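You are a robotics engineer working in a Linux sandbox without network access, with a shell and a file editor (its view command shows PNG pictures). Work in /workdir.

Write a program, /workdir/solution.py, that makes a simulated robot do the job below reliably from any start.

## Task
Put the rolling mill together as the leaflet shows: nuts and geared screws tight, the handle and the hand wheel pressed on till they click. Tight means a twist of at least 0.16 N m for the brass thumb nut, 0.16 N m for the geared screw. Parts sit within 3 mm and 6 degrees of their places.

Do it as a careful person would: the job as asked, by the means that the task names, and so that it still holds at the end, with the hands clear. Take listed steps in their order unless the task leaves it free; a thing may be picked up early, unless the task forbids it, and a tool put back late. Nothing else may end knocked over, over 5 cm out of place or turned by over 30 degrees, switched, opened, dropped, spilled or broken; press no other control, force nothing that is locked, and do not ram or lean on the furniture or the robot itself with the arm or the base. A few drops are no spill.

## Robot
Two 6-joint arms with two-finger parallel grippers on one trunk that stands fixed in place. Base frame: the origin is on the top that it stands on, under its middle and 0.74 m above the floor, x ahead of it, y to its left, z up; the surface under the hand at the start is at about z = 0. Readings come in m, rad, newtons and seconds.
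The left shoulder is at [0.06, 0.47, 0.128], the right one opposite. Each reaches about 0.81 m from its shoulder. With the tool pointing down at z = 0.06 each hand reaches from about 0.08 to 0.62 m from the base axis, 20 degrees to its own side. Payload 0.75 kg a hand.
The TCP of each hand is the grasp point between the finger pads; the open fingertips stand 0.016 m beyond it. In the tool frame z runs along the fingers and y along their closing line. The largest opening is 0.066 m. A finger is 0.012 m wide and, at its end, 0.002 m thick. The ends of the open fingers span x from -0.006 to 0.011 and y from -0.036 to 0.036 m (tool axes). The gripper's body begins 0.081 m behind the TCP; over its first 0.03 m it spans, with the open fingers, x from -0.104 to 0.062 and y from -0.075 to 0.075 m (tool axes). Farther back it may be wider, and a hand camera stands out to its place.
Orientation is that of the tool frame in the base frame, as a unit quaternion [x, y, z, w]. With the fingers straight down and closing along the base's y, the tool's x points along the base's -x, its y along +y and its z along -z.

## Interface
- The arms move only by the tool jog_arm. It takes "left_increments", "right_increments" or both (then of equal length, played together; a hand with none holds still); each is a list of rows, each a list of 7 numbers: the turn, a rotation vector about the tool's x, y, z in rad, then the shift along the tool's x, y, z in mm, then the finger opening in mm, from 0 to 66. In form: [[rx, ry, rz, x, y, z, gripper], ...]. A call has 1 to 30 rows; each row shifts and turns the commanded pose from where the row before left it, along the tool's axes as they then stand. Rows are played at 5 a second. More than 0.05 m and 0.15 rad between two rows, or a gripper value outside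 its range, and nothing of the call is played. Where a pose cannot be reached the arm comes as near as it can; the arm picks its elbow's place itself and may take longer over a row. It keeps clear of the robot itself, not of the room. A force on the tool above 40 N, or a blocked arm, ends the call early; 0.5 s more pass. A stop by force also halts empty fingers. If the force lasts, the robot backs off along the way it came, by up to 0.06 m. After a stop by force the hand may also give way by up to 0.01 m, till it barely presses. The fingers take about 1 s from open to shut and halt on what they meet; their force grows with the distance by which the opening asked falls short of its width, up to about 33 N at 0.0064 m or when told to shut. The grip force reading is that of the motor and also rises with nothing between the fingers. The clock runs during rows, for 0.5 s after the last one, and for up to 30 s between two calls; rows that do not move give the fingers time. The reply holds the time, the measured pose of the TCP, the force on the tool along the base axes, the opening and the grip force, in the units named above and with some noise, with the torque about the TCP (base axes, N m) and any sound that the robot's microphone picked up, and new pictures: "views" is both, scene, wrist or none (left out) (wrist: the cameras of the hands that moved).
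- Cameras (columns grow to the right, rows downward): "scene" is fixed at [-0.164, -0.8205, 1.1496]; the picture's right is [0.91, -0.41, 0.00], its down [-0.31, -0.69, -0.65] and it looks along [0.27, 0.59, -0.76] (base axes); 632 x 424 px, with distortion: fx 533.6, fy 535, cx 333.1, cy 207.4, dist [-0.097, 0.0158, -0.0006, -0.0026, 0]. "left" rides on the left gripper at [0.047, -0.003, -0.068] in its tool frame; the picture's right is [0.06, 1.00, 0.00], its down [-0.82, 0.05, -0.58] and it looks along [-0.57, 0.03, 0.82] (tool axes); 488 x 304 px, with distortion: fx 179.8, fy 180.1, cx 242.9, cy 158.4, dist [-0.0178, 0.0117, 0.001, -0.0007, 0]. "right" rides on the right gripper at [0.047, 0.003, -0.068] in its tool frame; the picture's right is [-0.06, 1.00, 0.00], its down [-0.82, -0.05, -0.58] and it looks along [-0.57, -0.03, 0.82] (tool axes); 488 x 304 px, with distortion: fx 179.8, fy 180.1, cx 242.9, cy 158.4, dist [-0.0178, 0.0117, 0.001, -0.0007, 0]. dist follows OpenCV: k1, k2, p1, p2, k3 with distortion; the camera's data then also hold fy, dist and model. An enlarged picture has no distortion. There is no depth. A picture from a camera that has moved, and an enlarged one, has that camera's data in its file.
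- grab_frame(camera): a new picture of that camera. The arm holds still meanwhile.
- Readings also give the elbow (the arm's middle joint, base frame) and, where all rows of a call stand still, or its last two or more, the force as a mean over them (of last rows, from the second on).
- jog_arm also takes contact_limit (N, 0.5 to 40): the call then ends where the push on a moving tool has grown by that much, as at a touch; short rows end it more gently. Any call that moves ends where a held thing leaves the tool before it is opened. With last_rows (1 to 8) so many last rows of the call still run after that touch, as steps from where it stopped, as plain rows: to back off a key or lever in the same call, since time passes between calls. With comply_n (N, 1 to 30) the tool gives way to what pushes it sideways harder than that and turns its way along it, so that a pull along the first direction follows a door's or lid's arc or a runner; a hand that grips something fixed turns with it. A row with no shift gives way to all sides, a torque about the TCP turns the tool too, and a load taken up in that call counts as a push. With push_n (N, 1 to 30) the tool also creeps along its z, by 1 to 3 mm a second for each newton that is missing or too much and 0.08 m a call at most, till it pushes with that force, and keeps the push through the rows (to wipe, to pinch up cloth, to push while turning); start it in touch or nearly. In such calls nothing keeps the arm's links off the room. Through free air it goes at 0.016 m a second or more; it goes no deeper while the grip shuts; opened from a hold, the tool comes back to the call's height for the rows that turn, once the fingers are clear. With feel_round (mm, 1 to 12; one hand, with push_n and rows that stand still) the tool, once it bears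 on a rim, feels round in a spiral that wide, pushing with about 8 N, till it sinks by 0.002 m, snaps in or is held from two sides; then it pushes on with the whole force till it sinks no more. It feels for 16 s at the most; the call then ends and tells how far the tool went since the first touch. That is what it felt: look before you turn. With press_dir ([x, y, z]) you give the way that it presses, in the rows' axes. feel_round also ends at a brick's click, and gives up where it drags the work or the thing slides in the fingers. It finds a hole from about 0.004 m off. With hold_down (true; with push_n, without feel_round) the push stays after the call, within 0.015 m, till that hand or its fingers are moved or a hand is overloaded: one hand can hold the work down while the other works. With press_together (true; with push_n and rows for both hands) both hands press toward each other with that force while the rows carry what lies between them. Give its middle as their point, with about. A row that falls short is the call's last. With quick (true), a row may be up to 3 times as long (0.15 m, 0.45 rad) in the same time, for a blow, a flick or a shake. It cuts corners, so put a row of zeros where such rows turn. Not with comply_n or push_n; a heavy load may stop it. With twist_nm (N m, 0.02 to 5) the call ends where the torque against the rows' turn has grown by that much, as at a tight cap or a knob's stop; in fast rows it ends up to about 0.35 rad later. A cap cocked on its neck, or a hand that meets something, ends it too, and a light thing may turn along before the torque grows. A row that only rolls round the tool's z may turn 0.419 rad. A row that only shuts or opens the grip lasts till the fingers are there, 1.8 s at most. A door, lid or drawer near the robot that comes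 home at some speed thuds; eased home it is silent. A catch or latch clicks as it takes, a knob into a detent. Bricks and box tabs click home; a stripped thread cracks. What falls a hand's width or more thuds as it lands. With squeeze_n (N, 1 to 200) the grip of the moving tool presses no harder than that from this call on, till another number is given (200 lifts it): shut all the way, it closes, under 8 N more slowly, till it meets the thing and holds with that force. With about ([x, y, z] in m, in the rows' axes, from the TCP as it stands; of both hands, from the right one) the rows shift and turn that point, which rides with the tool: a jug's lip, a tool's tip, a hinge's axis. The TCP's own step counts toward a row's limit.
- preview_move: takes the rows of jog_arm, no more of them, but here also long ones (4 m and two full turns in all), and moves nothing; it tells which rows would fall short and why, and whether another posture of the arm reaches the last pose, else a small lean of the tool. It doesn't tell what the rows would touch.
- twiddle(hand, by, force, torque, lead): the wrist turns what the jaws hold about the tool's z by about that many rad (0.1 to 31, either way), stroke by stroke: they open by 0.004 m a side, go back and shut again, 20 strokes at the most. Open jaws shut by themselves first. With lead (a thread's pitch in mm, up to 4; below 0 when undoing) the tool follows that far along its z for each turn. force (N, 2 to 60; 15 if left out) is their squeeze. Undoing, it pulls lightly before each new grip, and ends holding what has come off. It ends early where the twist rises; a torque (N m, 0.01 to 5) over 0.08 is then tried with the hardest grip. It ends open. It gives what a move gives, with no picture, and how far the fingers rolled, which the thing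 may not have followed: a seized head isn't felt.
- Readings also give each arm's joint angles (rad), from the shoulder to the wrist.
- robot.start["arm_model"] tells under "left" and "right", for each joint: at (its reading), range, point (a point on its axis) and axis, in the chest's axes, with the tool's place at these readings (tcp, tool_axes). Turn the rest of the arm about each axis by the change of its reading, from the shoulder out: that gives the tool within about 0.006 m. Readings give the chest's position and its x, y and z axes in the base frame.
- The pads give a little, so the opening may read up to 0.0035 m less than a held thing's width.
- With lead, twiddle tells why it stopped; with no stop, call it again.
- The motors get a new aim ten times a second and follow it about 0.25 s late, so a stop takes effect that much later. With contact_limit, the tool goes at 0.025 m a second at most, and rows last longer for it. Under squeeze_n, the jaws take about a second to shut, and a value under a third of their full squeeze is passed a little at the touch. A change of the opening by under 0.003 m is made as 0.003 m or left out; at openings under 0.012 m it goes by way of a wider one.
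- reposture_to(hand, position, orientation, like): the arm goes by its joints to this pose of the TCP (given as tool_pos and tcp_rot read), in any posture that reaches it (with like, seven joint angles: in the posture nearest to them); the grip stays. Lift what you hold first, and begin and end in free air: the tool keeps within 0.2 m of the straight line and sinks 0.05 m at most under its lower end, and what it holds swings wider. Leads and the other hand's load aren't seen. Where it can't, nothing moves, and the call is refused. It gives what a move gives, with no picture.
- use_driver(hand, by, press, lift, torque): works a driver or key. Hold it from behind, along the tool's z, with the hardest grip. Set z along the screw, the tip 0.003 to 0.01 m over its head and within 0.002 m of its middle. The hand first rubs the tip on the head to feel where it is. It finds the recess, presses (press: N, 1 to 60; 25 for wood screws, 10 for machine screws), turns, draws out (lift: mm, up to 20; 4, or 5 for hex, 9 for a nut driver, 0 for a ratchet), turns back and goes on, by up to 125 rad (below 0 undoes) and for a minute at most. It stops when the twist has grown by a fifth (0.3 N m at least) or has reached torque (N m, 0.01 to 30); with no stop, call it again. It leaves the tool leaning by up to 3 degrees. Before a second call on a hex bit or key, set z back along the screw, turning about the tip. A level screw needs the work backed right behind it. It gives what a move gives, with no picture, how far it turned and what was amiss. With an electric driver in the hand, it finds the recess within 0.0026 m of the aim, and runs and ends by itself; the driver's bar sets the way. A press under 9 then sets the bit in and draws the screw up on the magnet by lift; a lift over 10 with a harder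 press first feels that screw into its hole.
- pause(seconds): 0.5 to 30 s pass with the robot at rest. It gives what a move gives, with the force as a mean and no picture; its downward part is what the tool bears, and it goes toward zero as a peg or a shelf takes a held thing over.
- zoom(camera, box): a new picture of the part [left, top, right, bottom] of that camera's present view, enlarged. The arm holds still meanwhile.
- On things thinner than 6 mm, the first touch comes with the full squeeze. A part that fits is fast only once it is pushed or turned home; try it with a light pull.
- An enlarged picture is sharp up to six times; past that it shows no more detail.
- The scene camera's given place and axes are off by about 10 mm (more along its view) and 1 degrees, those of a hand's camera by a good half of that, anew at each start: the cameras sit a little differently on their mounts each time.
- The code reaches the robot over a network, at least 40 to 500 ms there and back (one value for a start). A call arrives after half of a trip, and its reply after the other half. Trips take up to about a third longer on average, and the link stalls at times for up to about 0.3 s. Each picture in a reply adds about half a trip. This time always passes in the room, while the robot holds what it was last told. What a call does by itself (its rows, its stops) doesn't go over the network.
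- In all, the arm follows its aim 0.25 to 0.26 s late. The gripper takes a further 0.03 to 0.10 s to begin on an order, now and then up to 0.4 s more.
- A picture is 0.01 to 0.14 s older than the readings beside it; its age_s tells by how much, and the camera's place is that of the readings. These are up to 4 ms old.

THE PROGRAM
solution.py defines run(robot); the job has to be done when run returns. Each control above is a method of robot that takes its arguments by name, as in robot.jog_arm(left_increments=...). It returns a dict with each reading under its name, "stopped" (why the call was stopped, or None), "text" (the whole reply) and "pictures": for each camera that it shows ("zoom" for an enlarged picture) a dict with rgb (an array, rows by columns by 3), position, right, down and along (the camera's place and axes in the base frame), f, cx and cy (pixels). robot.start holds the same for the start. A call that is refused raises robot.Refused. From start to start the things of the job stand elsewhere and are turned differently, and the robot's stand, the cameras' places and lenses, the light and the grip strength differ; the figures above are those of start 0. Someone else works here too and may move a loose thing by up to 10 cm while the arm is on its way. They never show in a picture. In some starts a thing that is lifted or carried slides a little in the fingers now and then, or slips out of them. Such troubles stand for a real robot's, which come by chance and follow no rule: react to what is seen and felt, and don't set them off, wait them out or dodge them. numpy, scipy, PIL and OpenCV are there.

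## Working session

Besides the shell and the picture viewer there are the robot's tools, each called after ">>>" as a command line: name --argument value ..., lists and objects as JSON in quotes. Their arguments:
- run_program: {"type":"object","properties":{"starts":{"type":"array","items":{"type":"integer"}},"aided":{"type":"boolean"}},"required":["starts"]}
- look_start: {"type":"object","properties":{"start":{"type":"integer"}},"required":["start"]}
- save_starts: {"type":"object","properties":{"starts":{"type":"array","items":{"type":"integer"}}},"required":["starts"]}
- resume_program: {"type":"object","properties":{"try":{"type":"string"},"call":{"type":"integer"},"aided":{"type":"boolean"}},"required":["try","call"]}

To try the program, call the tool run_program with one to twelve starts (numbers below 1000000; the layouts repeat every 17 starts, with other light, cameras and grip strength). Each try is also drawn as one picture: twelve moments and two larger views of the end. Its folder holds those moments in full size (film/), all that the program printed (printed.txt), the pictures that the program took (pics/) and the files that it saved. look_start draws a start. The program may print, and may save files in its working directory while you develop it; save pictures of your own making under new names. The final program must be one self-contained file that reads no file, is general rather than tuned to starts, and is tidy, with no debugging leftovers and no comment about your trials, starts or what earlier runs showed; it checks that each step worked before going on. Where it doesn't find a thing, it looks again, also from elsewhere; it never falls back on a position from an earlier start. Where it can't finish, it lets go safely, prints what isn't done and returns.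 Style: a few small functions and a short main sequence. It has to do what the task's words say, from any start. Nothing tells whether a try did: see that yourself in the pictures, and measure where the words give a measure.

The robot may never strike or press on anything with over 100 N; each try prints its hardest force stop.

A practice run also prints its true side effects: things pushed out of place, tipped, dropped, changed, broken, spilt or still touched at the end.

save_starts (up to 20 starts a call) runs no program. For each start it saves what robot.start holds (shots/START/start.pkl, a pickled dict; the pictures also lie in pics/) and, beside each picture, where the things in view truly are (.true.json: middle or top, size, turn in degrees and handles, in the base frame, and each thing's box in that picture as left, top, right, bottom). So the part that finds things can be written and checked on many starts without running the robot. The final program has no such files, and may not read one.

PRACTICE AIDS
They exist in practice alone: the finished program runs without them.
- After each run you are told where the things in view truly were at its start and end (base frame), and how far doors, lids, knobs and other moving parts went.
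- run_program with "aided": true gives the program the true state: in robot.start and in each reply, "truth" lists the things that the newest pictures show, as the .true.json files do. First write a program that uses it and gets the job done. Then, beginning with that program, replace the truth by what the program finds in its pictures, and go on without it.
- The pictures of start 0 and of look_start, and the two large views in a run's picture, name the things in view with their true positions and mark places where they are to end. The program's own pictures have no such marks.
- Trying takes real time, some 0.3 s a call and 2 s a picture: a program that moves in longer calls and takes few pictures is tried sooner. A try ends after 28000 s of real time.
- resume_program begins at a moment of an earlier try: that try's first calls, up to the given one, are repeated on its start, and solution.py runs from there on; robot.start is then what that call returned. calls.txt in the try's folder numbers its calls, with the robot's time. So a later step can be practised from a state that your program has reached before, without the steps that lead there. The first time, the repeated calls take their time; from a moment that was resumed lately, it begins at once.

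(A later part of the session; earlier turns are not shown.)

```bash
cd /workdir/dev; cat survey.py sight.py
```

```text
# ---------------------------------------------------------------- finding things in pictures from above

class Survey:
    """The edges of several pictures, laid over each other at any height above the table. Rows run along x.
    What the `hiding` things cover is left out, and so are the edges of the `explained` ones and, with them, of the table."""
    CORNER, CELL, SIZE = np.array([-60.0, -640.0]), 2.0, (400, 660)

    def __init__(self, views, hiding, explained=()):
        self.layers, self.levels = [], {}
        for view in views:
            lens, step = np.array([[view.f, 0, view.centre[0]], [0, view.f, view.centre[1]], [0, 0, 1]]), self.CELL / 2
            ground = np.c_[[0, step, 0, 0], [step, 0, 0, 0], [*self.CORNER + step / 2, 0, 1]]
            flat = cv2.warpPerspective(view.rgb, lens @ inv(view.camera)[:3] @ ground, (2 * self.SIZE[1], 2 * self.SIZE[0]),
                                       flags=cv2.INTER_LINEAR | cv2.WARP_INVERSE_MAP, borderMode=cv2.BORDER_REFLECT)
            edges = View(dict(rgb=flat, f=1, cx=0, cy=0)).edge_maps(2, floor=40.0)
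            coarse = apply(inv(view.camera), self.grid(0.25))
            free = view.shows(coarse)
            for shape, seen in view.blockers(hiding):
                free[free] = ~shape.hides(apply(inv(seen), coarse[free]), inv(seen)[:3, 3])
            free = cv2.resize(cv2.erode(free.astype(np.float32), np.ones((3, 3))), self.SIZE[::-1])
            eye, unknown = view.camera[:3, 3], np.ones(self.SIZE, np.float32)
            for thing in explained:
                points = apply(thing.pose, view.edges(thing.kind.look, inv(view.camera) @ thing.pose, most=1000)[0]) - eye
                cells = ((eye - points * eye[2] / points[:, 2:])[:, :2] - self.CORNER) / self.CELL
                unknown[tuple(np.clip(cells, 0, np.array(self.SIZE) - 1).astype(int).T)] = 0
            if explained:
                unknown[(cv2.blur(edges[0], (1, 61)) > 0.4) | (cv2.blur(edges[4], (61, 1)) > 0.4)] = 0
            free *= cv2.erode(unknown, np.ones((3, 3)))
            maps = np.dstack([*edges, np.ones(self.SIZE, np.float32)]) * free[..., None]
            self.layers.append((eye, np.split((255 * maps).astype(np.uint8), 3, axis=2)))

    @classmethod
    def grid(cls, fine=1):
        """Points of the table top, `fine` of them to a cell."""
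        x, y = (cls.CORNER[k] + (np.arange(int(cls.SIZE[k] * fine)) + 0.5) * cls.CELL / fine for k in (0, 1))
        return np.dstack(np.broadcast_arrays(x[:, None], y[None, :], 0.0))

    def level(self, z):
        if z not in self.levels:
            total = np.zeros((*self.SIZE, 9), np.uint16)
            for eye, maps in self.layers:
                k, (row, column) = 1 - z / eye[2], (eye[:2] - self.CORNER) / self.CELL - 0.5
                M = np.array([[k, 0, column * (1 - k)], [0, k, row * (1 - k)]])
                total += np.dstack([cv2.warpAffine(np.ascontiguousarray(part), M, self.SIZE[::-1]) for part in maps])
            count = total[..., 8:] / np.float32(255)
            self.levels[z] = np.ascontiguousarray(np.moveaxis(((total[..., :8] + 4) / (count + 0.15)).astype(np.uint8), 2, 0))
        return self.levels[z]

    def score(self, points, tangents):
        """For each cell, how well these edges are met when they are shifted there: those along their main direction
        and those across it, so that a long line counts for little."""
        totals, (n, m) = np.zeros((2, *self.SIZE), np.uint16), self.SIZE
        angles = np.arctan2(tangents[:, 1], -tangents[:, 0])
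        across = np.cos(2 * angles - np.angle(np.exp(2j * angles).sum())) < 0
        across = across.astype(int) if across.mean() > 0.05 else np.arange(len(angles)) % 2
        for (i, j, z), way, k in zip(np.round(points / [self.CELL, self.CELL, 4]).astype(int), np.round(angles * 8 / np.pi).astype(int), across):
            totals[k, max(0, -i):n - max(0, i), max(0, -j):m - max(0, j)] += \
                self.level(4 * z)[way % 8, max(0, i):n - max(0, -i), max(0, j):m - max(0, -j)]
        return cv2.sqrt(cv2.multiply(*totals, scale=1 / np.prod(np.bincount(across, minlength=2) + 1) / 255 ** 2, dtype=cv2.CV_32F))

    def propose(self, kind, rest, count, free, headings, raised=None, most=60):
        """(score, pose) for the likeliest places of a kind in one rest, over the free cells; `raised` marks those on a board."""
        shape, eye = kind.rough, 5000 * rest[2, :3]
        points, tangents = shape.outline(eye)
        keep = np.flatnonzero(~shape.hides(points, eye) & (shape.depth(points + 2.5 * rest[2, :3]) < -0.4) &
                              (np.abs(tangents @ rest[2, :3]) < 0.6) & (apply(rest, points)[:, 2] < 120))
        if len(keep) < 4:
            return []
        keep = keep[np.linspace(0, len(keep) - 1, min(most, len(keep))).astype(int)]
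        best, which, poses = np.zeros(self.SIZE, np.float32), np.zeros(self.SIZE, np.uint16), []
        for heading, z in itertools.product(headings, (0,) if raised is None else (0, BOARD)):
            poses.append(shift(z=z) @ spin(Z, heading) @ rest)
            score = self.score(apply(poses[-1], points[keep]), tangents[keep] @ poses[-1][:3, :3].T)
            better = (score > best) if raised is None else (score > best) & (raised == (z > 0))
            np.copyto(best, score, where=better)
            np.copyto(which, len(poses) - 1, where=better)
        best *= free
        apart = 13 if kind in PARTS else 101
        peaks = np.argwhere((best == cv2.dilate(best, np.ones((apart, apart)))) & (best > 0.12))
        peaks = peaks[np.argsort(-best[tuple(peaks.T)])[:count]]
        return [(best[i, j], shift(*self.CORNER + (np.array([i, j]) + 0.5) * self.CELL) @ poses[which[i, j]]) for i, j in peaks]


def lying(kind, T, mm, degrees):
    """The covariance, in the thing's axes, of a pose that is this unsure along and about the table's axes."""
    return carry(spread(mm, degrees), inv(T) @ pose(apply(T, kind.shape.ball[0])))


def weigh(kind, T, covariance, views, hiding, most=4, reach=6):
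    """Fit a thing to the views that show it best. It keeps the share of its edges that they all bear out, and the evidence."""
    thing, shown = Thing(kind, T), []
    for view in views:
        seen = inv(view.camera) @ T
        if view.shows(apply(seen, kind.shape.skin[::4])).mean() > 0.2:
            others = view.blockers(hiding)
            shown.append((len(view.edges(kind.look, seen, others, 5000)[0]) * kind.look.pitch + 1, view, inv(view.camera), others))
    shown = sorted(shown, key=lambda each: -each[0])[:most]
    if sum(view.has_colour(kind, back @ T, others) for _, view, back, others in shown) < max(len(shown) / 3, 1):
        return thing
    for allowed, reaches in ((covariance, (reach, reach * 0.6, 2.5)), (lying(kind, T, 1.0, 1.0), (2.5, 2.5))):
        T, stiff, pull, shares = thing.pose, np.linalg.inv(allowed), np.zeros(6), []
        for _, view, back, others in shown:
            got, info, share = view.fit(kind.look, back @ T, allowed, others, reaches)
            weight = share ** 2 * np.linalg.inv(np.linalg.inv(info + 1e-6 * np.eye(6)) + lying(kind, T, 1.0, 0.4))
            stiff, pull = stiff + weight, pull + weight @ step_of(inv(back @ T) @ got)
            shares.append(share)
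        thing.pose = T @ nudge(np.linalg.solve(stiff, pull))
        thing.share = np.average(shares, weights=[each[0] ** 2 * (share + 0.01) for each, share in zip(shown, shares)])
        thing.evidence = (thing.share - 0.42) * np.sqrt(shown[0][0])
        if thing.share < 0.42:
            break
    return thing


def on_board(boards, points):
    return np.any([(np.abs(apply(inv(board.pose), points)[..., :2]) < 135).all(-1) for board in boards], axis=0)


def settled(kind, T, boards):
    """(pose, covariance) for the ways in which a thing may rest about there: flat, or leaning on a board's edge."""
    middle = apply(T, kind.shape.ball[0])
    flat = shift(z=BOARD * on_board(boards, middle) - apply(T, kind.shape.points)[:, 2].min()) @ T
    ways = [(flat, lying(kind, flat, (3, 3, 0.8), (1, 1, 6)))]
    for board in boards:
        local = apply(inv(board.pose), middle)
        axis = int(abs(local[1]) > abs(local[0]))
        if -4 < abs(local[axis]) - 135 < 0.8 * kind.shape.ball[1] and abs(local[1 - axis]) < 150:
            along = np.cross(Z, board.pose[:3, axis] * np.sign(local[axis]))
            for lean in (12, 20, 28):
                T = pose(middle) @ spin(along, lean) @ pose(-middle) @ flat
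                T = shift(z=-apply(T, kind.shape.points)[:, 2].min()) @ T
                ways.append((T, lying(kind, T, (3, 3, 1.5), (4, 4, 6))))
    return [(T @ spin(Z, phase), covariance) for T, covariance in ways for phase in kind.phases]


def clash(part, other):
    """Whether a part would take up the same room as another thing."""
    T, shape = inv(other.pose) @ part.pose, part.kind.shape
    return other.kind.shape.depth(apply(T, 0.7 * shape.skin + 0.3 * shape.ball[0])).max() > 0.5 or other.kind.shape.gap(shape, T) < -4


def find_fixtures(views, frame):
    """The two boards, the leaflet, and the y of the wall's foot."""
    survey, found = Survey(views, [frame]), []
    x, y, _ = np.moveaxis(survey.grid(), 2, 0)
    for kind, free, turn in ((ROLLER_BOARD, abs(y) < 520, 180), (PARTS_BOARD, abs(y) < 520, 180), (LEAFLET, (x > 450) & (abs(y) < 250), 21)):
        poses = survey.propose(kind, kind.rests[0], 4, free, np.arange(-turn, turn, 1.5), most=200)
        found.append(max((weigh(kind, T, lying(kind, T, (3, 3, 0.5), (0.3, 0.3, 1.5)), views, [frame], 5) for _, T in poses),
                         key=lambda thing: thing.evidence))
    line = (survey.level(0)[0] * (y > 560))[(x[:, 0] > 200) & (x[:, 0] < 640)].mean(0) / 255
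    return found, y[0, line.argmax()] if line.max() > 0.15 else NEAREST_WALL


def coloured(kind, proposals, views, hiding):
    """The proposed poses, the likeliest first and eight at most for one spot, at which the views show the kind's colour."""
    spots, sights = np.zeros((0, 2)), [(view, inv(view.camera), view.blockers(hiding)) for view in views]
    for _, T in sorted(proposals, key=lambda each: -each[0]):
        middle = apply(T, kind.shape.ball[0])[:2]
        if (np.linalg.norm(spots - middle, axis=1) < 20).sum() < 8:
            spots = np.vstack([spots, middle])
            if sum(view.has_colour(kind, back @ T, others) for view, back, others in sights) > (len(views) > 4):
                yield T


def propped(kind, T, things):
    """The pose, raised till the part no longer sinks into any of the things."""
    near = [thing for thing in things if thing.kind.shape.gap(kind.shape, inv(thing.pose) @ T, 1) < 0]
    return next((shift(z=z) @ T for z in range(0, 21, 2)
                 if all(thing.kind.shape.gap(kind.shape, inv(thing.pose) @ shift(z=z) @ T, 1) > -2.5 for thing in near)), T)


class Finder:
    """Finds the wanted parts (a list of kinds) among the known things. Each sighting has to pass `check`,
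    and where one has come to nothing before, it has to be the clearer."""

    def __init__(self, views, wanted, known, boards, doubted=(), check=bool):
        self.views, self.wanted, self.known, self.boards, self.found = views, list(wanted), list(known), boards, []
        self.doubted, self.check = doubted, check
        self.tall = [thing for thing in known if thing.kind in (FRAME, LEAFLET, GUARD, ROBOT, WALL)]

    def take(self, candidates, solid, least=0.52):
        for thing in sorted(candidates, key=lambda each: -each.evidence):
            near = max(12, thing.kind.shape.ball[1] / 2)
            doubts = sum(other.kind is thing.kind and np.linalg.norm(other.middle - thing.middle) < near for other in self.doubted)
            others = [other for other in solid + self.found if other.kind in PARTS or thing.share < 0.8 or self.check is bool]
            if thing.share > least + 0.15 * doubts and thing.kind in self.wanted and not any(clash(thing, other) for other in others) \
                    and self.check(thing):
                self.found.append(thing)
                if thing.kind in self.wanted:
                    self.wanted.remove(thing.kind)

    def free(self):
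        """The cells of a survey that lie on the table and over which no part is known."""
        x, y, _ = np.moveaxis(Survey.grid(), 2, 0)
        side = max(thing.pose[1, 3] for thing in self.known if thing.kind is WALL)
        free = ((x < BACK_WALL - 8) & (y > side - TOP_WIDTH) & (y < side - 8) & (np.hypot(x - 60, abs(y) - 470) > 122)).astype(np.uint8)
        for thing in self.known + self.found:
            if thing.kind in PARTS:
                cells = (apply(thing.pose, thing.kind.shape.skin)[:, :2] - Survey.CORNER) / Survey.CELL
                cv2.fillConvexPoly(free, cv2.convexHull(cells[:, ::-1].astype(np.int32)), 0)
        return free

    def in_holders(self):
        places = [(kind, board.pose @ place @ spin(Z, phase)) for board in self.boards for holder, kind, place in HOLDERS
                  if holder is board.kind and kind in self.wanted for phase in kind.phases]
        self.take([weigh(kind, T, lying(kind, T, (2, 2, 1), 2), self.views, self.tall) for kind, T in places],
                  [thing for thing in self.known if thing not in self.boards])

    def at_rest(self):
        """Parts that lie level, or lean on a board's edge."""
        survey = Survey(self.views, self.tall)
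        raised = on_board(self.boards, survey.grid())
        for family in ([BRIDGE], [GUARD], [PLAIN, GROOVED], [SHORT, TALL, GEAR], [BLACK, SCREW, HANDLE, WHEEL], [TABLE], [NUT], [WASHER]):
            candidates, free = [], self.free()
            for kind in (kind for kind in family if kind in self.wanted):
                for rest in kind.rests:
                    usual = rest is kind.rests[0]
                    proposals = survey.propose(kind, rest, 30, free, kind.headings(rest, 10), raised)
                    for T in itertools.islice(coloured(kind, proposals, self.views, self.tall), 5 if usual else 3):
                        for twin in twins(kind) if usual else (kind,):
                            for way in settled(twin, T, self.boards):
                                candidates.append(weigh(twin, *way, self.views, self.tall))
                                candidates[-1].evidence *= 1 if usual else 0.75
            self.take(candidates, self.known, 0.58)
        self.found = [self.tilted(thing) for thing in self.found]

    def tilted(self, thing):
        """A part that fits only roughly, or the same one leaning a little if that fits much better."""
        kind, middle, others = thing.kind, pose(thing.middle), [other for other in self.known + self.found if other is not thing]
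        if thing.share > 0.75 or thing.sure or kind in (PLAIN, GROOVED):
            return thing
        poses = [middle @ spin(spin(Z, way)[:3, 0], 16) @ inv(middle) @ thing.pose for way in range(0, 360, 45)]
        poses = [propped(kind, shift(z=-apply(T, kind.shape.points)[:, 2].min()) @ T, others) for T in poses]
        best = self.fitted(kind, poses, 2)[0]
        say('tilted', kind.name, thing.middle.round(), round(thing.share, 2), round(best.share, 2), round(angle(best.pose[:3, 2], Z)))
        return best if best.share > thing.share + 0.09 else thing

    def fitted(self, kind, poses, count):
        """Parts fitted from the best few of these rough poses, the best first."""
        rough = sorted((weigh(kind, T, lying(kind, T, 3, 7), self.views, self.tall, reach=8) for T in poses), key=lambda each: -each.evidence)
        return sorted((weigh(kind, thing.pose @ spin(Z, phase), lying(kind, thing.pose, 2, 4), self.views, self.tall)
                       for thing in rough[:count] for phase in kind.phases), key=lambda each: -each.evidence)

    def any_way_up(self):
        """Parts that lie on the frame or are propped up on anything."""
        things, hiding = self.known + self.found, [thing for thing in self.tall if thing.kind is not FRAME]
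        survey = Survey(self.views, hiding, [thing for thing in things if thing not in hiding])
        for kind in dict.fromkeys(self.wanted):
            free = self.free()
            proposals = [each for rest in kind.leanings() for each in survey.propose(kind, shift(z=4) @ rest, 12, free, kind.headings(rest, 15), most=40)]
            poses = [propped(kind, shift(z=-4) @ T, things) for T in itertools.islice(coloured(kind, proposals, self.views, self.tall), 150)]
            rough = self.fitted(kind, poses, 5)
            self.take(rough, self.known, 0.56)
            say('odd', kind.name, [(t.middle.round().tolist(), round(float(t.share), 2), round(angle(t.pose[:3, 2], Z))) for t in rough[:5]])


def find_parts(*arguments):
    finder = Finder(*arguments)
    for stage in (finder.in_holders, finder.at_rest, finder.any_way_up):
        if finder.wanted:
            stage()
    return finder.found


# ---------------------------------------------------------------- close looks

def refine(view, kind, start, prior, covariance, others, reaches):
    """Fit a part. Its edges are chamfered, so its size in the picture tells its distance only roughly."""
    middle, radius = kind.look.ball
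    ray = np.r_[(middle - inv(prior)[:3, 3]) * 0.3 / radius, 0, 0, 0]
    covariance = covariance + np.outer(ray, ray)
    got, info, share = view.fit(kind.look, start, covariance, others, reaches, prior)
    return got @ nudge(-ray * (ray @ np.linalg.solve(covariance, step_of(inv(prior) @ got)))), info, share


def track(view, kind, seen, covariance, others, reach):
    """Fit a thing that should show at about `seen`, give or take `reach` mm: (pose, information, share of edges met)."""
    pixels = view.f * reach / np.linalg.norm(apply(seen, kind.look.ball[0]))
    poses = [seen @ spin(Z, phase) for phase in kind.phases]
    starts = poses + [start for _, start in match(view, kind.look, poses, min(pixels, 120), others)[:2]]
    got, info, share = max((refine(view, kind, start, unspun(kind, start, seen, True), covariance, others, (10, 6, 4, 2.5))
                            for start in starts), key=lambda fit: fit[2])
    return unspun(kind, got, seen), info, share


def unspun(kind, T, like, back=False):
    """A round thing's pose T, turned about its axis to match another pose; with `back`, that one turned to match T."""
    R = inv(T) @ like
    turn = 0 if kind.turn else np.degrees(np.arctan2(R[1, 0] - R[0, 1], R[0, 0] + R[1, 1]))
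    return like @ spin(Z, -turn) if back else T @ spin(Z, turn)


def recognise(view, kinds, believed, hiding, boards, reach=22.0):
    """The best account of what lies where a thing is believed to be, over these kinds and all their rests."""
    camera, others, middle = view.camera, view.blockers(hiding), believed.middle
    things = []
    for mm, degrees, favour in (((4, 4, 0.8), 3, 1.1), (4, 8, 0.85)):
        seen, _, share = track(view, believed.kind, inv(camera) @ believed.pose, lying(believed.kind, believed.pose, mm, degrees), others, 10)
        if share > 0.6 or view.has_colour(believed.kind, seen, others):
            things.append(appraised(view, believed.kind, seen, share, others, favour))
    for kind in kinds:
        for rest in kind.rests:
            usual = rest is kind.rests[0]
            ways = [settled(kind, shift(*middle[:2]) @ spin(Z, heading) @ rest, boards)[0][0] for heading in kind.headings(rest, 12)]
            pixels = view.f * reach / np.linalg.norm(middle - camera[:3, 3])
            for _, seen in match(view, kind.rough, [inv(camera) @ T for T in ways], pixels, others)[:3 if usual else 2]:
                wanted, ray = apply(ways[0], kind.shape.ball[0]), apply(camera @ seen, kind.shape.ball[0]) - camera[:3, 3]
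                T = shift(*camera[:3, 3] + ray * (wanted[2] - camera[2, 3]) / ray[2] - wanted) @ nearest(ways, camera @ seen)
                for T, covariance in settled(kind, T, boards):
                    if view.has_colour(kind, inv(camera) @ T, others):
                        seen, _, share = refine(view, kind, *[inv(camera) @ T] * 2, covariance + lying(kind, T, (1, 1, 0.5), (1, 1, 4)), others, (14, 9, 6, 4, 2.5))
                        things.append(appraised(view, kind, seen, share, others, 1 if usual else 0.85))
    best = max(things, key=lambda thing: thing.evidence, default=None)
    if best and best.kind is GUARD and best.pose[2, 2] > 0.8:
        best.pose = camera @ facing(view, inv(camera) @ best.pose, others)
    if best and best.kind in (SHORT, TALL, BLACK, NUT):
        best = max([best, *rivals(view, best, kinds, others)], key=lambda thing: thing.explains * (1.12 if thing is best else 1))
    return best


def rivals(view, thing, kinds, others):
    """The part turned over, and its twin, fitted to the same outline as far as the table leaves room for them."""
    for kind in kinds:
        top = kind.shape.bounds[1, 2]
        for z, flip in itertools.product({0, thing.kind.shape.bounds[1, 2] - top}, (False, True)):
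            T = thing.pose @ shift(z=z + flip * top) @ spin(X, 180 * flip)
            if (kind is not thing.kind or flip) and apply(T, kind.shape.points)[:, 2].min() > -4:
                seen, _, share = refine(view, kind, *[inv(view.camera) @ T] * 2, lying(kind, T, 1.5, 2), others, (9, 6, 4, 2.5))
                yield appraised(view, kind, seen, share, others, 1)


def facing(view, seen, others):
    """The standing guard's pose, turned round if its colour fills that outline better: its edges hardly tell front from back."""
    poses = [seen, seen @ spin(Z, 180)]
    (red, _, blue), covers = view.colours(GUARD.shape, poses, others, 61)
    like, unlike = (np.abs(red - blue - np.median((red - blue)[where])) for where in (covers[0] & covers[1], ~covers[0] & ~covers[1]))
    say('  facing', [int(((like < unlike) == cover)[covers[0] != covers[1]].sum()) for cover in covers])
    return poses[np.argmax([((like < unlike) == cover).sum() for cover in covers])]


def nearest(poses, T):
    return min(poses, key=lambda each: angle_between(each, T))


def appraised(view, kind, seen, share, others, favour):
    thing = Thing(kind, view.camera @ seen)
    length = len(view.edges(kind.look, seen, others, 5000)[0]) * kind.look.pitch
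    thing.share, thing.evidence, thing.explains = share, favour * (share - 0.3) * length ** 0.35, (share - 0.5) * length
    return thing
```

```bash
cd /workdir/dev; cat grasp.py world.py steps.py
```

```text
# ---------------------------------------------------------------- ways to hold a part

# where the fingers pinch: the point, the closing line, the width there and how far the fingertips go past the point
PINCHES = {
    SHORT: [((0, 0, 12), X, 29.2, 3), ((11.5, 0, 11), Y, 44, 4), ((0, 12, 11), Z, 22, 3)],
    TALL: [((0, 0, 24), X, 29.2, 3), ((11.5, 0, 17.5), Y, 44, 4), ((0, 12, 17.5), Z, 35, 3)],
    BLACK: [((0, 0, 14.5), X, 29.2, 3), ((11.5, 0, 9), Y, 44, 4), ((0, 12, 9), Z, 18, 3)],
    PLAIN: [((0, 0, -6), X, 32, 6)],
    GROOVED: [((0, 0, -8), X, 32, 6)],
    TABLE: [((0, 0, 60), X, 53.6, 3), ((0, 9, 60), X, 53.6, 3), ((0, 0, 35), Y, 16, 4), ((0, 0, 35), X, 16, 4), ((21, 0, 59), Y, 44, 4)],
    GUARD: [((0, 0, 90), Y, 44, 4), ((0, 0, 55), Y, 44, 4), ((0, 19, 55), X, 19, 3), ((0, -19, 55), X, 19, 3)],
    BRIDGE: [((0, 0, 20), X, 16.1, 6), ((0, 0, 20), Y, 16.1, 6), ((0, 22, 4.85), Z, 9.7, 6), ((28, 0, 4.85), Z, 9.7, 6)],
    WASHER: [((0, 0, 1), X, 17.6, 2.5), ((0, 0, 1), X, 17.6, 0)],
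    NUT: [((0, 0, 9.5), X, 21.6, 5), ((0, 0, 10), X, 21.6, 2), ((0, 0, 6), X, 21.6, 2)],
    SCREW: [((0, 0, 46.5), X, 46.6, 5.5), ((0, 0, 44), X, 46.6, 2), ((0, 0, 27), X, 15.8, 3)],
    GEAR: [((0, 0, 6.5), X, 46.6, 4), ((0, 0, 17.5), X, 17.6, 3.5)],
    HANDLE: [((0, 0, 5.5), X, 17, 4), ((0, 0, 19), Y, 17, 5), ((17, 0, 19), Z, 11.8, 3.5), ((-17, 0, 19), Z, 11.8, 3.5)],
    WHEEL: [((0, 0, 16), X, 55.6, 5), ((0, 0, 13), X, 55.6, 2), ((0, 0, 3.5), X, 19, 2)]}
REGRASP, RISKS = 3.0, {SCREW: 15, WASHER: 40, TABLE: 1.5, PLAIN: 15, GROOVED: 15, HANDLE: 3}  # the cost of setting a part down


class Grasp:
    """`tool` is the tool's pose in the part's axes; `slant` is the angle between the fingers and the part's axis.
    With a grasp that `grazes`, the fingertips go on down to the top on which the part lies."""

    def __init__(self, kind, pinch, rank, degrees, sign):
        point, closing, self.width, bite = pinch
        start = -Z if closing[2] == 0 else Y
        way = spin(closing, degrees)[:3, :3] @ start
        self.kind, self.slant = kind, angle(way, -Z)
        self.tool = pose(point, np.c_[np.cross(sign * closing, way), sign * closing, way]) @ shift(-1.2 if kind in (NUT, SCREW) else -2.5, 0, bite - 16)
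        self.grazes = not bite
        if self.grazes:
            corner = min(apply(self.tool, [(-1, 0, 16), (9, 0, 16)]), key=lambda each: each[2])
            self.tool = pose((point - corner) * [0, min(self.slant / 40, 0.7), 1] + 2.5 * Z) @ self.tool
        self.cost = 0.3 * rank + self.grazes * (3 + self.slant / 4) + 0.05 * max(0, -apply(inv(self.tool), kind.shape.ball[0])[0])

    def possible(self):
        return hand_shape(round(self.width + 3)).gap(self.kind.shape, inv(self.tool), 2) > 0.3

    def discourage(self):
        """Make this grasp and those like it a little dearer, after it has failed."""
        for other in grasps(self.kind):
            other.cost += 0.8 * (other.width == self.width and angle_between(other.tool, self.tool) < 20)


@functools.lru_cache(None)
def grasps(kind):
    return [Grasp(kind, pinch, rank, degrees, sign) for rank, pinch in enumerate(PINCHES[kind])
            for degrees in np.arange(-180, 180, 7.5) for sign in ((1, -1) if kind.turn else (1,))]


@functools.lru_cache(None)
def symmetries(kind):
    turned = [spin(Z, degrees) for degrees in range(0, 360, kind.turn or 10)]
    middle = pose(kind.shape.ball[0] * Z)
    return np.array(turned + [T @ middle @ spin(X, 180) @ inv(middle) for T in turned if kind.flips])


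class Place:
    """A pose at which a part is taken or let go. It leaves along `way`, must be reached at all these `heights`
    along it, and may be let go between the two heights of `drop`. The hand keeps `margin` from all else."""

    def __init__(self, cell, thing, where, way=Z, heights=(0, 35), drop=(0, 0), slant=180):
        self.cell, self.thing, self.way, self.heights, self.drop = cell, thing, way, heights, drop
        self.pose, self.grasps, self.checked, self.margin = where, grasps(thing.kind), {}, 1.5
        self.tools = where @ symmetries(thing.kind) @ np.array([grasp.tool for grasp in self.grasps])[:, None]
        able = (self.tools[..., 2, 2] < 0.15) & np.array([grasp.slant <= slant for grasp in self.grasps])[:, None]
        able &= (self.tools[..., 2, :] @ HAND_CORNERS.T).min(-1) > 4
        self.costs = {arm: np.full(able.shape, np.inf) for arm in cell.arms}
        for arm in cell.arms:
            self.costs[arm][able] = np.max([arm.effort(pose(way * h) @ self.tools[able]) for h in heights], axis=0)

    def option(self, arm, g):
        """The cheapest free way to use a grasp here: (cost, tool pose, opening, height of letting go), or an endless cost."""
        if (arm, g) not in self.checked:
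            costs, best = self.costs[arm][g], (np.inf,)
            for s in np.argsort(costs)[:24]:
                if costs[s] < best[0] - 0.3 and self.grasps[g].possible:
                    best = min(best, self.free(self.tools[g, s], self.grasps[g], costs[s]), key=lambda each: each[0])
            self.checked[arm, g] = best
        return self.checked[arm, g]

    def free(self, tool, grasp, cost):
        room = lambda height, opening: self.cell.room(pose(self.way * height) @ tool, opening, skip=self.thing, most=8)
        for play in (16, 8) if self.margin > 0 else (9, 5):
            opening = min(grasp.width + play, OPEN)
            for height in np.unique(np.linspace(self.drop[0], self.drop[1], 4)) if room(self.drop[1], opening) > self.margin else ():
                least = room(height, opening)
                if least > self.margin and all(room(h, opening) > self.margin + 1 for h in (height + 15, height + 30, self.heights[-1])):
                    return cost + (8 - least) / 6 + 3 * max(-least, 0) + (height - self.drop[0]) / 8 + (16 - play) / 16, tool, opening, height
        return np.inf,

    def best_costs(self, arm):
        """For each grasp what it costs here, as far as that has been checked."""
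        return np.array([self.checked.get((arm, g), (cost,))[0] for g, cost in enumerate(self.costs[arm].min(1))])


class Carry:
    """One hand takes a part at one place and lets it go at another; `take` and `put` are options of these places."""

    def __init__(self, source, target, arm, g):
        self.arm, self.grasp, self.g, self.source, self.target = arm, source.grasps[g], g, source, target
        self.put = target.option(arm, g)
        self.take = source.option(arm, g) if self.put[0] < np.inf else self.put
        self.cost = self.take[0] + self.put[0] + self.grasp.cost


def bounds(source, target):
    """For each arm and grasp, what carrying a part between two places costs at least."""
    return np.array([source.best_costs(arm) + target.best_costs(arm) for arm in source.costs]) + [grasp.cost for grasp in source.grasps]


def direct(source, target, limit=np.inf):
    """The cheapest carry from one place to another that costs less than the limit, or None."""
    best, least = None, bounds(source, target)
    for n, g in zip(*np.unravel_index(np.argsort(least, axis=None), least.shape)):
        if least[n, g] >= limit - 0.3:
            break
        carry = Carry(source, target, source.cell.arms[n], g)
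        if carry.cost < limit:
            best, limit = carry, carry.cost
    return best


def free_spots(cell, thing):
    """Places on the bare table with room for a part: some that both arms reach well and some near the part."""
    grid = np.array([(x, y, 5.0) for x in range(110, 490, 15) for y in range(-330, 340, 15)])
    room = np.min([-other.kind.shape.depth(apply(inv(other.pose), grid)) for other in cell.things
                   if other is not thing and other.seat is None], axis=0) - min(np.ptp(thing.kind.shape.bounds, axis=0).max() / 2, 70)
    stretch = np.max([np.linalg.norm((grid - shoulder(side))[:, :2], axis=1) for side in (1, -1)], axis=0)
    spots = []
    for cost in [stretch] * 4 + [np.linalg.norm(grid - thing.middle, axis=1)] * 2:
        k = np.argmin(cost - 2 * np.minimum(room, 50) + 1e4 * (room < 12))
        spots += [grid[k, :2]] * bool(room[k] >= 12)
        room = np.where(np.linalg.norm(grid - grid[k], axis=1) < 40, 0, room)
    return spots


def stops(source, rests):
    """Places on the table at which the part could be let go in these rests."""
    cell, thing = source.cell, source.thing
    return [Place(cell, thing, shift(*spot) @ spin(Z, heading) @ rest) for spot in free_spots(cell, thing)
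            for rest in rests for heading in thing.kind.headings(rest, 30)]


def whole_way(source, target):
    """The first carry on the cheapest way to the target, straight there or by way of the table; or None."""
    kind, best = source.thing.kind, direct(source, target)
    limit = (best.cost if best else 60.0) - REGRASP
    risk = {stop: RISKS.get(kind, 0) if stop.pose[2, 2] > 0.999 else 2 for stop in (stops(source, kind.rests) if limit > 1 else ())}
    for n in range(60):
        least = {stop: bounds(source, stop).min() + bounds(stop, target).min() + risk[stop] for stop in risk}
        stop = min(least, key=least.get, default=None)
        if stop is None or least[stop] > limit - 0.5 or best and n >= 10:
            break
        extra, there = risk.pop(stop), direct(source, stop, limit)
        onward = there and direct(stop, target, limit - there.cost - extra)
        if onward:
            best, limit = there, there.cost + onward.cost + extra
    return best


def part_way(source, target):
    """A carry to a free spot that turns the part as far as it can towards the way it is to lie; or None.
    The part may be let go a little short of a rest, to topple into it."""
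    kind = source.thing.kind
    turns = lambda T, rest: [each[2, :3] for each in T @ symmetries(kind)] @ rest[2, :3]
    for rest in sorted(kind.rests, key=lambda each: -turns(target.pose, each).max()):
        up = (source.pose @ symmetries(kind))[turns(source.pose, rest).argmax(), 2, :3]
        for lie in (rest, kind.short_of(rest, up)):
            ranked = sorted(stops(source, [lie]), key=lambda stop: bounds(source, stop).min())
            carry = next(filter(None, (direct(source, stop) for stop in ranked[:12])), None)
            if carry:
                return carry
    return None


def plan(source, target):
    """The next carry for a part, if need be with the fingers squeezing in beside it; or None."""
    for source.margin in (1.5, -2.5):
        source.checked.clear()
        carry = whole_way(source, target) or part_way(source, target)
        if carry:
            return carry
    return None
# ---------------------------------------------------------------- the work place

class Cell:
    """The arms and what is known of the things. `mill` is the frame together with the parts that are seated in it,
    and `doubted` are the sightings of parts that came to nothing."""

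    def __init__(self, robot):
        self.arms = [Arm(robot, 'left'), Arm(robot, 'right')]
        self.calibration = Calibration(self.arms)
        self.things = [Thing(ROBOT, np.eye(4)), Thing(WALL, np.eye(4)), Thing(WALL, shift(BACK_WALL, 400) @ spin(Z, -90))]
        self.boards, self.frame, self.mill, self.doubted, self.surveys = [], None, FRAME, [], 0
        self.place_wall(NEAREST_WALL)

    @property
    def clicked(self):
        return any(arm.clicked for arm in self.arms)

    def place_wall(self, y):
        self.things[1].pose, self.arms[0].rear = shift(y=y), y - shoulder(1)[1] - 60

    def place_mill(self, where):
        self.frame.pose = where
        for thing in self.things:
            if thing.seat is not None:
                thing.pose = where @ thing.seat

    def rebuild_mill(self):
        shape = Shape(2.0).add(FRAME.shape, np.eye(4))
        for thing in self.things:
            if thing.seat is not None:
                shape.add(thing.kind.rough, thing.seat)
        self.mill = Kind('mill', shape, None, 360)

    def loose(self):
        """The things that are neither part of the mill nor in a hand."""
        return [thing for thing in self.things if thing.seat is None and thing.grip is None and thing is not self.frame]

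    def missing(self):
        """The kinds of the parts whose places are not known."""
        return [kind for kind in PARTS for _ in range(kind.count - sum(thing.kind is kind for thing in self.things))]

    def near(self, point, skip=None, reach=60.0):
        """The things that are known to stand where they may hide something at this point."""
        return [thing for thing in self.things if thing is not skip and (thing.seat is not None or thing in (self.frame, *self.boards)) and
                np.linalg.norm(thing.middle - point) < thing.kind.shape.ball[1] + reach]

    def room(self, tool, opening, skip=None, most=25.0, load=None):
        """How far the hand and its load stay from the table, from all things and from where the robot lets no finger go."""
        fingers = apply(tool, [(0, a * (opening / 2 + 10), -40) for a in (-1, 1)])
        for x, y, radius, top in ((0, 0, 88, 130), (60, 470, 141, 170), (60, -470, 141, 170)):
            most = min(most, np.maximum(np.hypot(*(fingers[:, :2] - (x, y)).T) - radius, fingers[:, 2] - top).min())
        for shape, T in [(hand_shape(round(opening)), tool)] + ([(load.kind.shape, tool @ load.grip)] if load else []):
            low, back = (shape.skin @ T[2, :3]).min() + T[2, 3], inv(T)
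            most = min(most, low)
            for thing in self.things:
                if thing is not skip and thing.grip is None and thing.middle[2] + thing.kind.shape.ball[1] + most > low:
                    most = shape.gap(thing.kind.shape, back @ thing.pose, most)
        return most

    def route(self, arm, goal, level):
        """A way to the goal at this height, and by how much it comes too near to anything."""
        stations = [arm.tool] + [arm.eased(shift(z=level - T[2, 3]) @ T) for T in (arm.tool, goal) if T[2, 3] < level - 10] + [goal]
        path = np.vstack([arm.sweep(a, b) for a, b in zip(stations, stations[1:])])
        tools = np.vstack([[arm.tool], forward(path + arm.errors[:6], arm.side)[0]])
        rooms = np.array([self.room(T, arm.width if arm.held else arm.opening, load=arm.held) for T in tools])
        needs = [rooms[k] - 2 + 0.25 * np.linalg.norm(tools[:, :3, 3] - tools[k, :3, 3], axis=1) for k in (0, -1)]
        return path, (np.minimum(np.minimum(*needs), 22) - rooms).max()

    def travel(self, arm, goal):
        """Go to a pose in free air, over whatever stands between, with the other arm out of the way."""
        for other in self.arms:
            if other is not arm and not other.parked:
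                self.park(other)
        self.fly(arm, goal)

    def fly(self, arm, goal):
        far, best = np.linalg.norm(goal[:2, 3] - arm.tool[:2, 3]) > 60, (None, np.inf)
        for level in (130 * far, 180, 220, 260, 300, 350):
            best = min(best, self.route(arm, goal, level), key=lambda each: each[1])
            if best[1] <= 0:
                break
        arm.parked = False
        arm.follow(best[0])

    def park(self, arm):
        self.fly(arm, look_poses(arm, (260, 400 * arm.side, 0), 365, headings=(0,), slopes=(0, -10, 10))[0])
        arm.parked = True

    def view_from_best(self, arm, thing, elsewhere=False):
        """Go to a pose nearby from which much of a thing shows, and its height too; if asked, from another side than now.
        Tells whether there is such a pose."""
        poses = look_poses(arm, thing.middle, 140 + thing.kind.shape.ball[1], range(-180, 180, 20), (35, 45, 55))
        costs = 0.1 * np.abs((arm.joints(poses) - arm.q) * [4, 4, 3, 1, 1, 0.6]).sum(1) + 0.03 * arm.effort(poses)
        if elsewhere:
            costs += np.linalg.norm((poses @ arm.mount - arm.camera)[:, :3, 3], axis=1) < 90
        best, others = (-np.inf, None), self.near(thing.middle, thing)
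        for k in np.argsort(costs)[:30]:
            back = inv(poses[k] @ arm.mount)
            if 1 - costs[k] > best[0] and self.room(poses[k], arm.opening) > 15:
                hiding = [arm.fingers()] + [(other.kind.shape, back @ other.pose) for other in others]
                shown = [len(View.any().edges(thing.kind.rough, back @ thing.pose, each, 100)[0]) for each in (hiding, ())]
                best = max(best, (shown[0] / max(shown[1], 1) - costs[k], poses[k]), key=lambda each: each[0])
        if best[1] is not None:
            self.travel(arm, best[1])
        return best[1] is not None

    def picture(self, arm, things, margin=8.0):
        """An enlarged picture of these things, with a margin in mm."""
        points = np.vstack([apply(inv(arm.mount) @ thing.grip if thing is arm.held else inv(arm.camera) @ thing.pose, thing.kind.shape.skin)
                            for thing in things])
        return arm.zoom_on(points, 3 + 180 * margin / points[:, 2].mean())

    def hand(self, arm):
        """What the hand hides from its camera."""
        return [arm.fingers()] + ([(arm.held.kind.shape, inv(arm.mount) @ arm.held.grip)] if arm.held else [])

    def see_mill(self, arm):
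        """Measure where the mill stands as this arm sees it from here, looking wider if need be; whether it was found."""
        flat, back, others = flattened(self.frame.pose), inv(arm.camera), self.hand(arm)
        seen, _, share = track(self.picture(arm, [self.frame], 0), self.mill, back @ flat, spread((2.5, 2.5, 1.5), (0.4, 0.4, 1)), others, 10)
        if share < 0.4:
            view = arm.zoom([0, 0, 488, 304])
            starts = match(view, self.mill.shape, [back @ flat @ spin(Z, turn) for turn in range(-30, 31, 3)], 120, others, scale=2)
            priors = [back @ flattened(arm.camera @ view.fit(self.mill.shape, start, spread(15, 8), others)[0]) for _, start in starts[:5]]
            seen, _, share = max((view.fit(self.mill.shape, prior, spread((4, 4, 1.5), (0.4, 0.4, 2)), others) for prior in priors),
                                 key=lambda fit: fit[2], default=(None, None, 0))
            say('  wide look', round(share, 2))
            share -= 0.15
        self.frame.share = share
        if share > 0.4:
            self.place_mill(arm.camera @ seen)
        return share > 0.4

    def see_load(self, arm):
        """Measure how the part sits in the fingers, in which it may have slid or swung; whether it was found."""
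        thing, back, pinch = arm.held, inv(arm.mount), shift(2.5, 0, 12)
        view, down = self.picture(arm, [thing], 12), arm.tool[2, :3] * [-1, 0, -1]
        others = view.blockers(self.near(arm.tool[:3, 3], thing))
        for swings, slides, mm, least in (((0,), (0,), 2, 0.6), ((0, -9, 9, -20, 20, -35, 35), (0, 5, -5, 10), 3, 0.42)):
            covariance = carry(spread((mm, 0.5, mm), (2, 6, 2)), inv(thing.grip) @ pinch)
            guesses = [back @ pose(down * slide) @ pinch @ spin(Y, swing) @ inv(pinch) @ thing.grip for swing in swings for slide in slides]
            seen, _, thing.share = max((track(view, thing.kind, guess, covariance, others, 8) for guess in guesses),
                                       key=lambda fit: fit[2] - np.linalg.norm(step_of(inv(fit[0]) @ back @ thing.grip) * [1, 1, 1, 50, 50, 50]) / 170)
            if thing.share > least:
                thing.grip = arm.mount @ seen
                return True
        return False

    def identify(self, arm, thing, least):
        """Make sure from close by what a part is and how it lies; whether at least this share of its edges shows."""
        kinds = [kind for kind in twins(thing.kind) if sum(other.kind is kind and other.seat is not None for other in self.things) < kind.count]
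        found = recognise(self.picture(arm, [thing], 22), kinds, thing, self.near(thing.middle, thing), self.boards)
        say('  identify', thing.kind.name, found and (found.kind.name, round(found.share, 2), found.middle - thing.middle, round(angle(found.pose[:3, 2], Z))))
        thing.share = found.share if found else 0.0
        thing.sure = thing.share > least
        if thing.sure:
            thing.kind, thing.pose = found.kind, unspun(found.kind, nearest(found.pose @ symmetries(found.kind), thing.pose), thing.pose)
        return thing.sure

    def see_part(self, arm, thing, guesses, mm=(3, 3, 0.8), degrees=3):
        """Measure a part that should be within a few `mm` of one of these poses; whether it is there."""
        view = self.picture(arm, [Thing(thing.kind, guess) for guess in guesses], 10)
        others = view.blockers(self.near(thing.middle, thing))
        fits = [track(view, thing.kind, inv(arm.camera) @ guess, lying(thing.kind, guess, mm, degrees), others, 3 * max(mm[0], 1.2)) for guess in guesses]
        seen, _, thing.share = max(fits, key=lambda fit: fit[2])
        if len(guesses) > 1: say('     guesses', [(round(fit[2], 2), dif(guesses[0], arm.camera @ fit[0])[:3].tolist()) for fit in fits])
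        if thing.share > 0.42:
            thing.pose = arm.camera @ seen
        return thing.share > 0.42


def heading_of(T):
    return np.degrees(np.arctan2(T[1, 0], T[0, 0]))


def flattened(T, z=0.0):
    """The pose stood upright at this height."""
    return shift(*T[:2, 3], z) @ spin(Z, heading_of(T))


# ---------------------------------------------------------------- the leaflet

class Step:
    """A part and its seat in the frame's axes. It comes in along `way`, meets its first narrow place `entry` mm before
    the seat, may be let go between the two heights of `drop`, and stays at the height `rest` till it is screwed or pressed home.
    A block slides down its slot pressed `outward`, so as to pass the end of the roller."""

    def __init__(self, kind, seat, entry, drop=(0, 0), rest=0.0, way=Z, outward=0.0):
        self.kind, self.seat, self.entry, self.drop, self.rest, self.way, self.outward = kind, seat, entry, drop, rest, way, outward

    def place(self, cell, thing, where=None):
        """The seat as a place; or else the pose on the way there at which the part got stuck."""
        frame = cell.frame.pose
        way, heights = frame[:3, :3] @ self.way, (0, self.entry + 8)
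        if where is None:
            return Place(cell, thing, frame @ self.seat, way, heights, self.drop, 30 if self.kind is NUT else 180)
        return Place(cell, thing, where, way, heights)

    def at(self, cell, seat, height):
        return cell.frame.pose @ pose(self.way * height) @ seat


ENDS, LYING = (-1, 1), spin(Y, 90)
STEPS = [*[Step(SHORT, shift(48 * a, 0, 34), 84, (14, 23)) for a in ENDS],
         Step(PLAIN, shift(z=56.5) @ LYING, 17),
         *[Step(TALL, shift(48 * a, 0, 56), 62, (0, 6), outward=2.5 * a) for a in ENDS],
         Step(GROOVED, shift(z=90.3) @ LYING, 17),
         *[Step(BLACK, shift(48 * a, 0, 91), 27, (5, 8), outward=2.5 * a) for a in ENDS],
         Step(TABLE, shift(0, -42.2, 14), 14),
         Step(GUARD, shift(-75, 0, 14), 13),
         Step(BRIDGE, shift(z=118), 28),
         *[Step(WASHER, shift(48 * a, 26 * a, 128), 18, (3, 9)) for a in ENDS],
         *[Step(NUT, shift(48 * a, 26 * a, 130), 16, (7.5, 7.5), 7.4) for a in ENDS],
         *[Step(SCREW, shift(48 * a, 0, 110), 18, (9.5, 9.5), 9.3) for a in ENDS],
         Step(GEAR, shift(z=150), 10),
         Step(HANDLE, shift(z=170), 10, (4.5, 5.5), 1.2),
         Step(WHEEL, shift(69, 0, 56.5) @ LYING, 19.5, (3.5, 3.5), 2.6, way=X)]
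```

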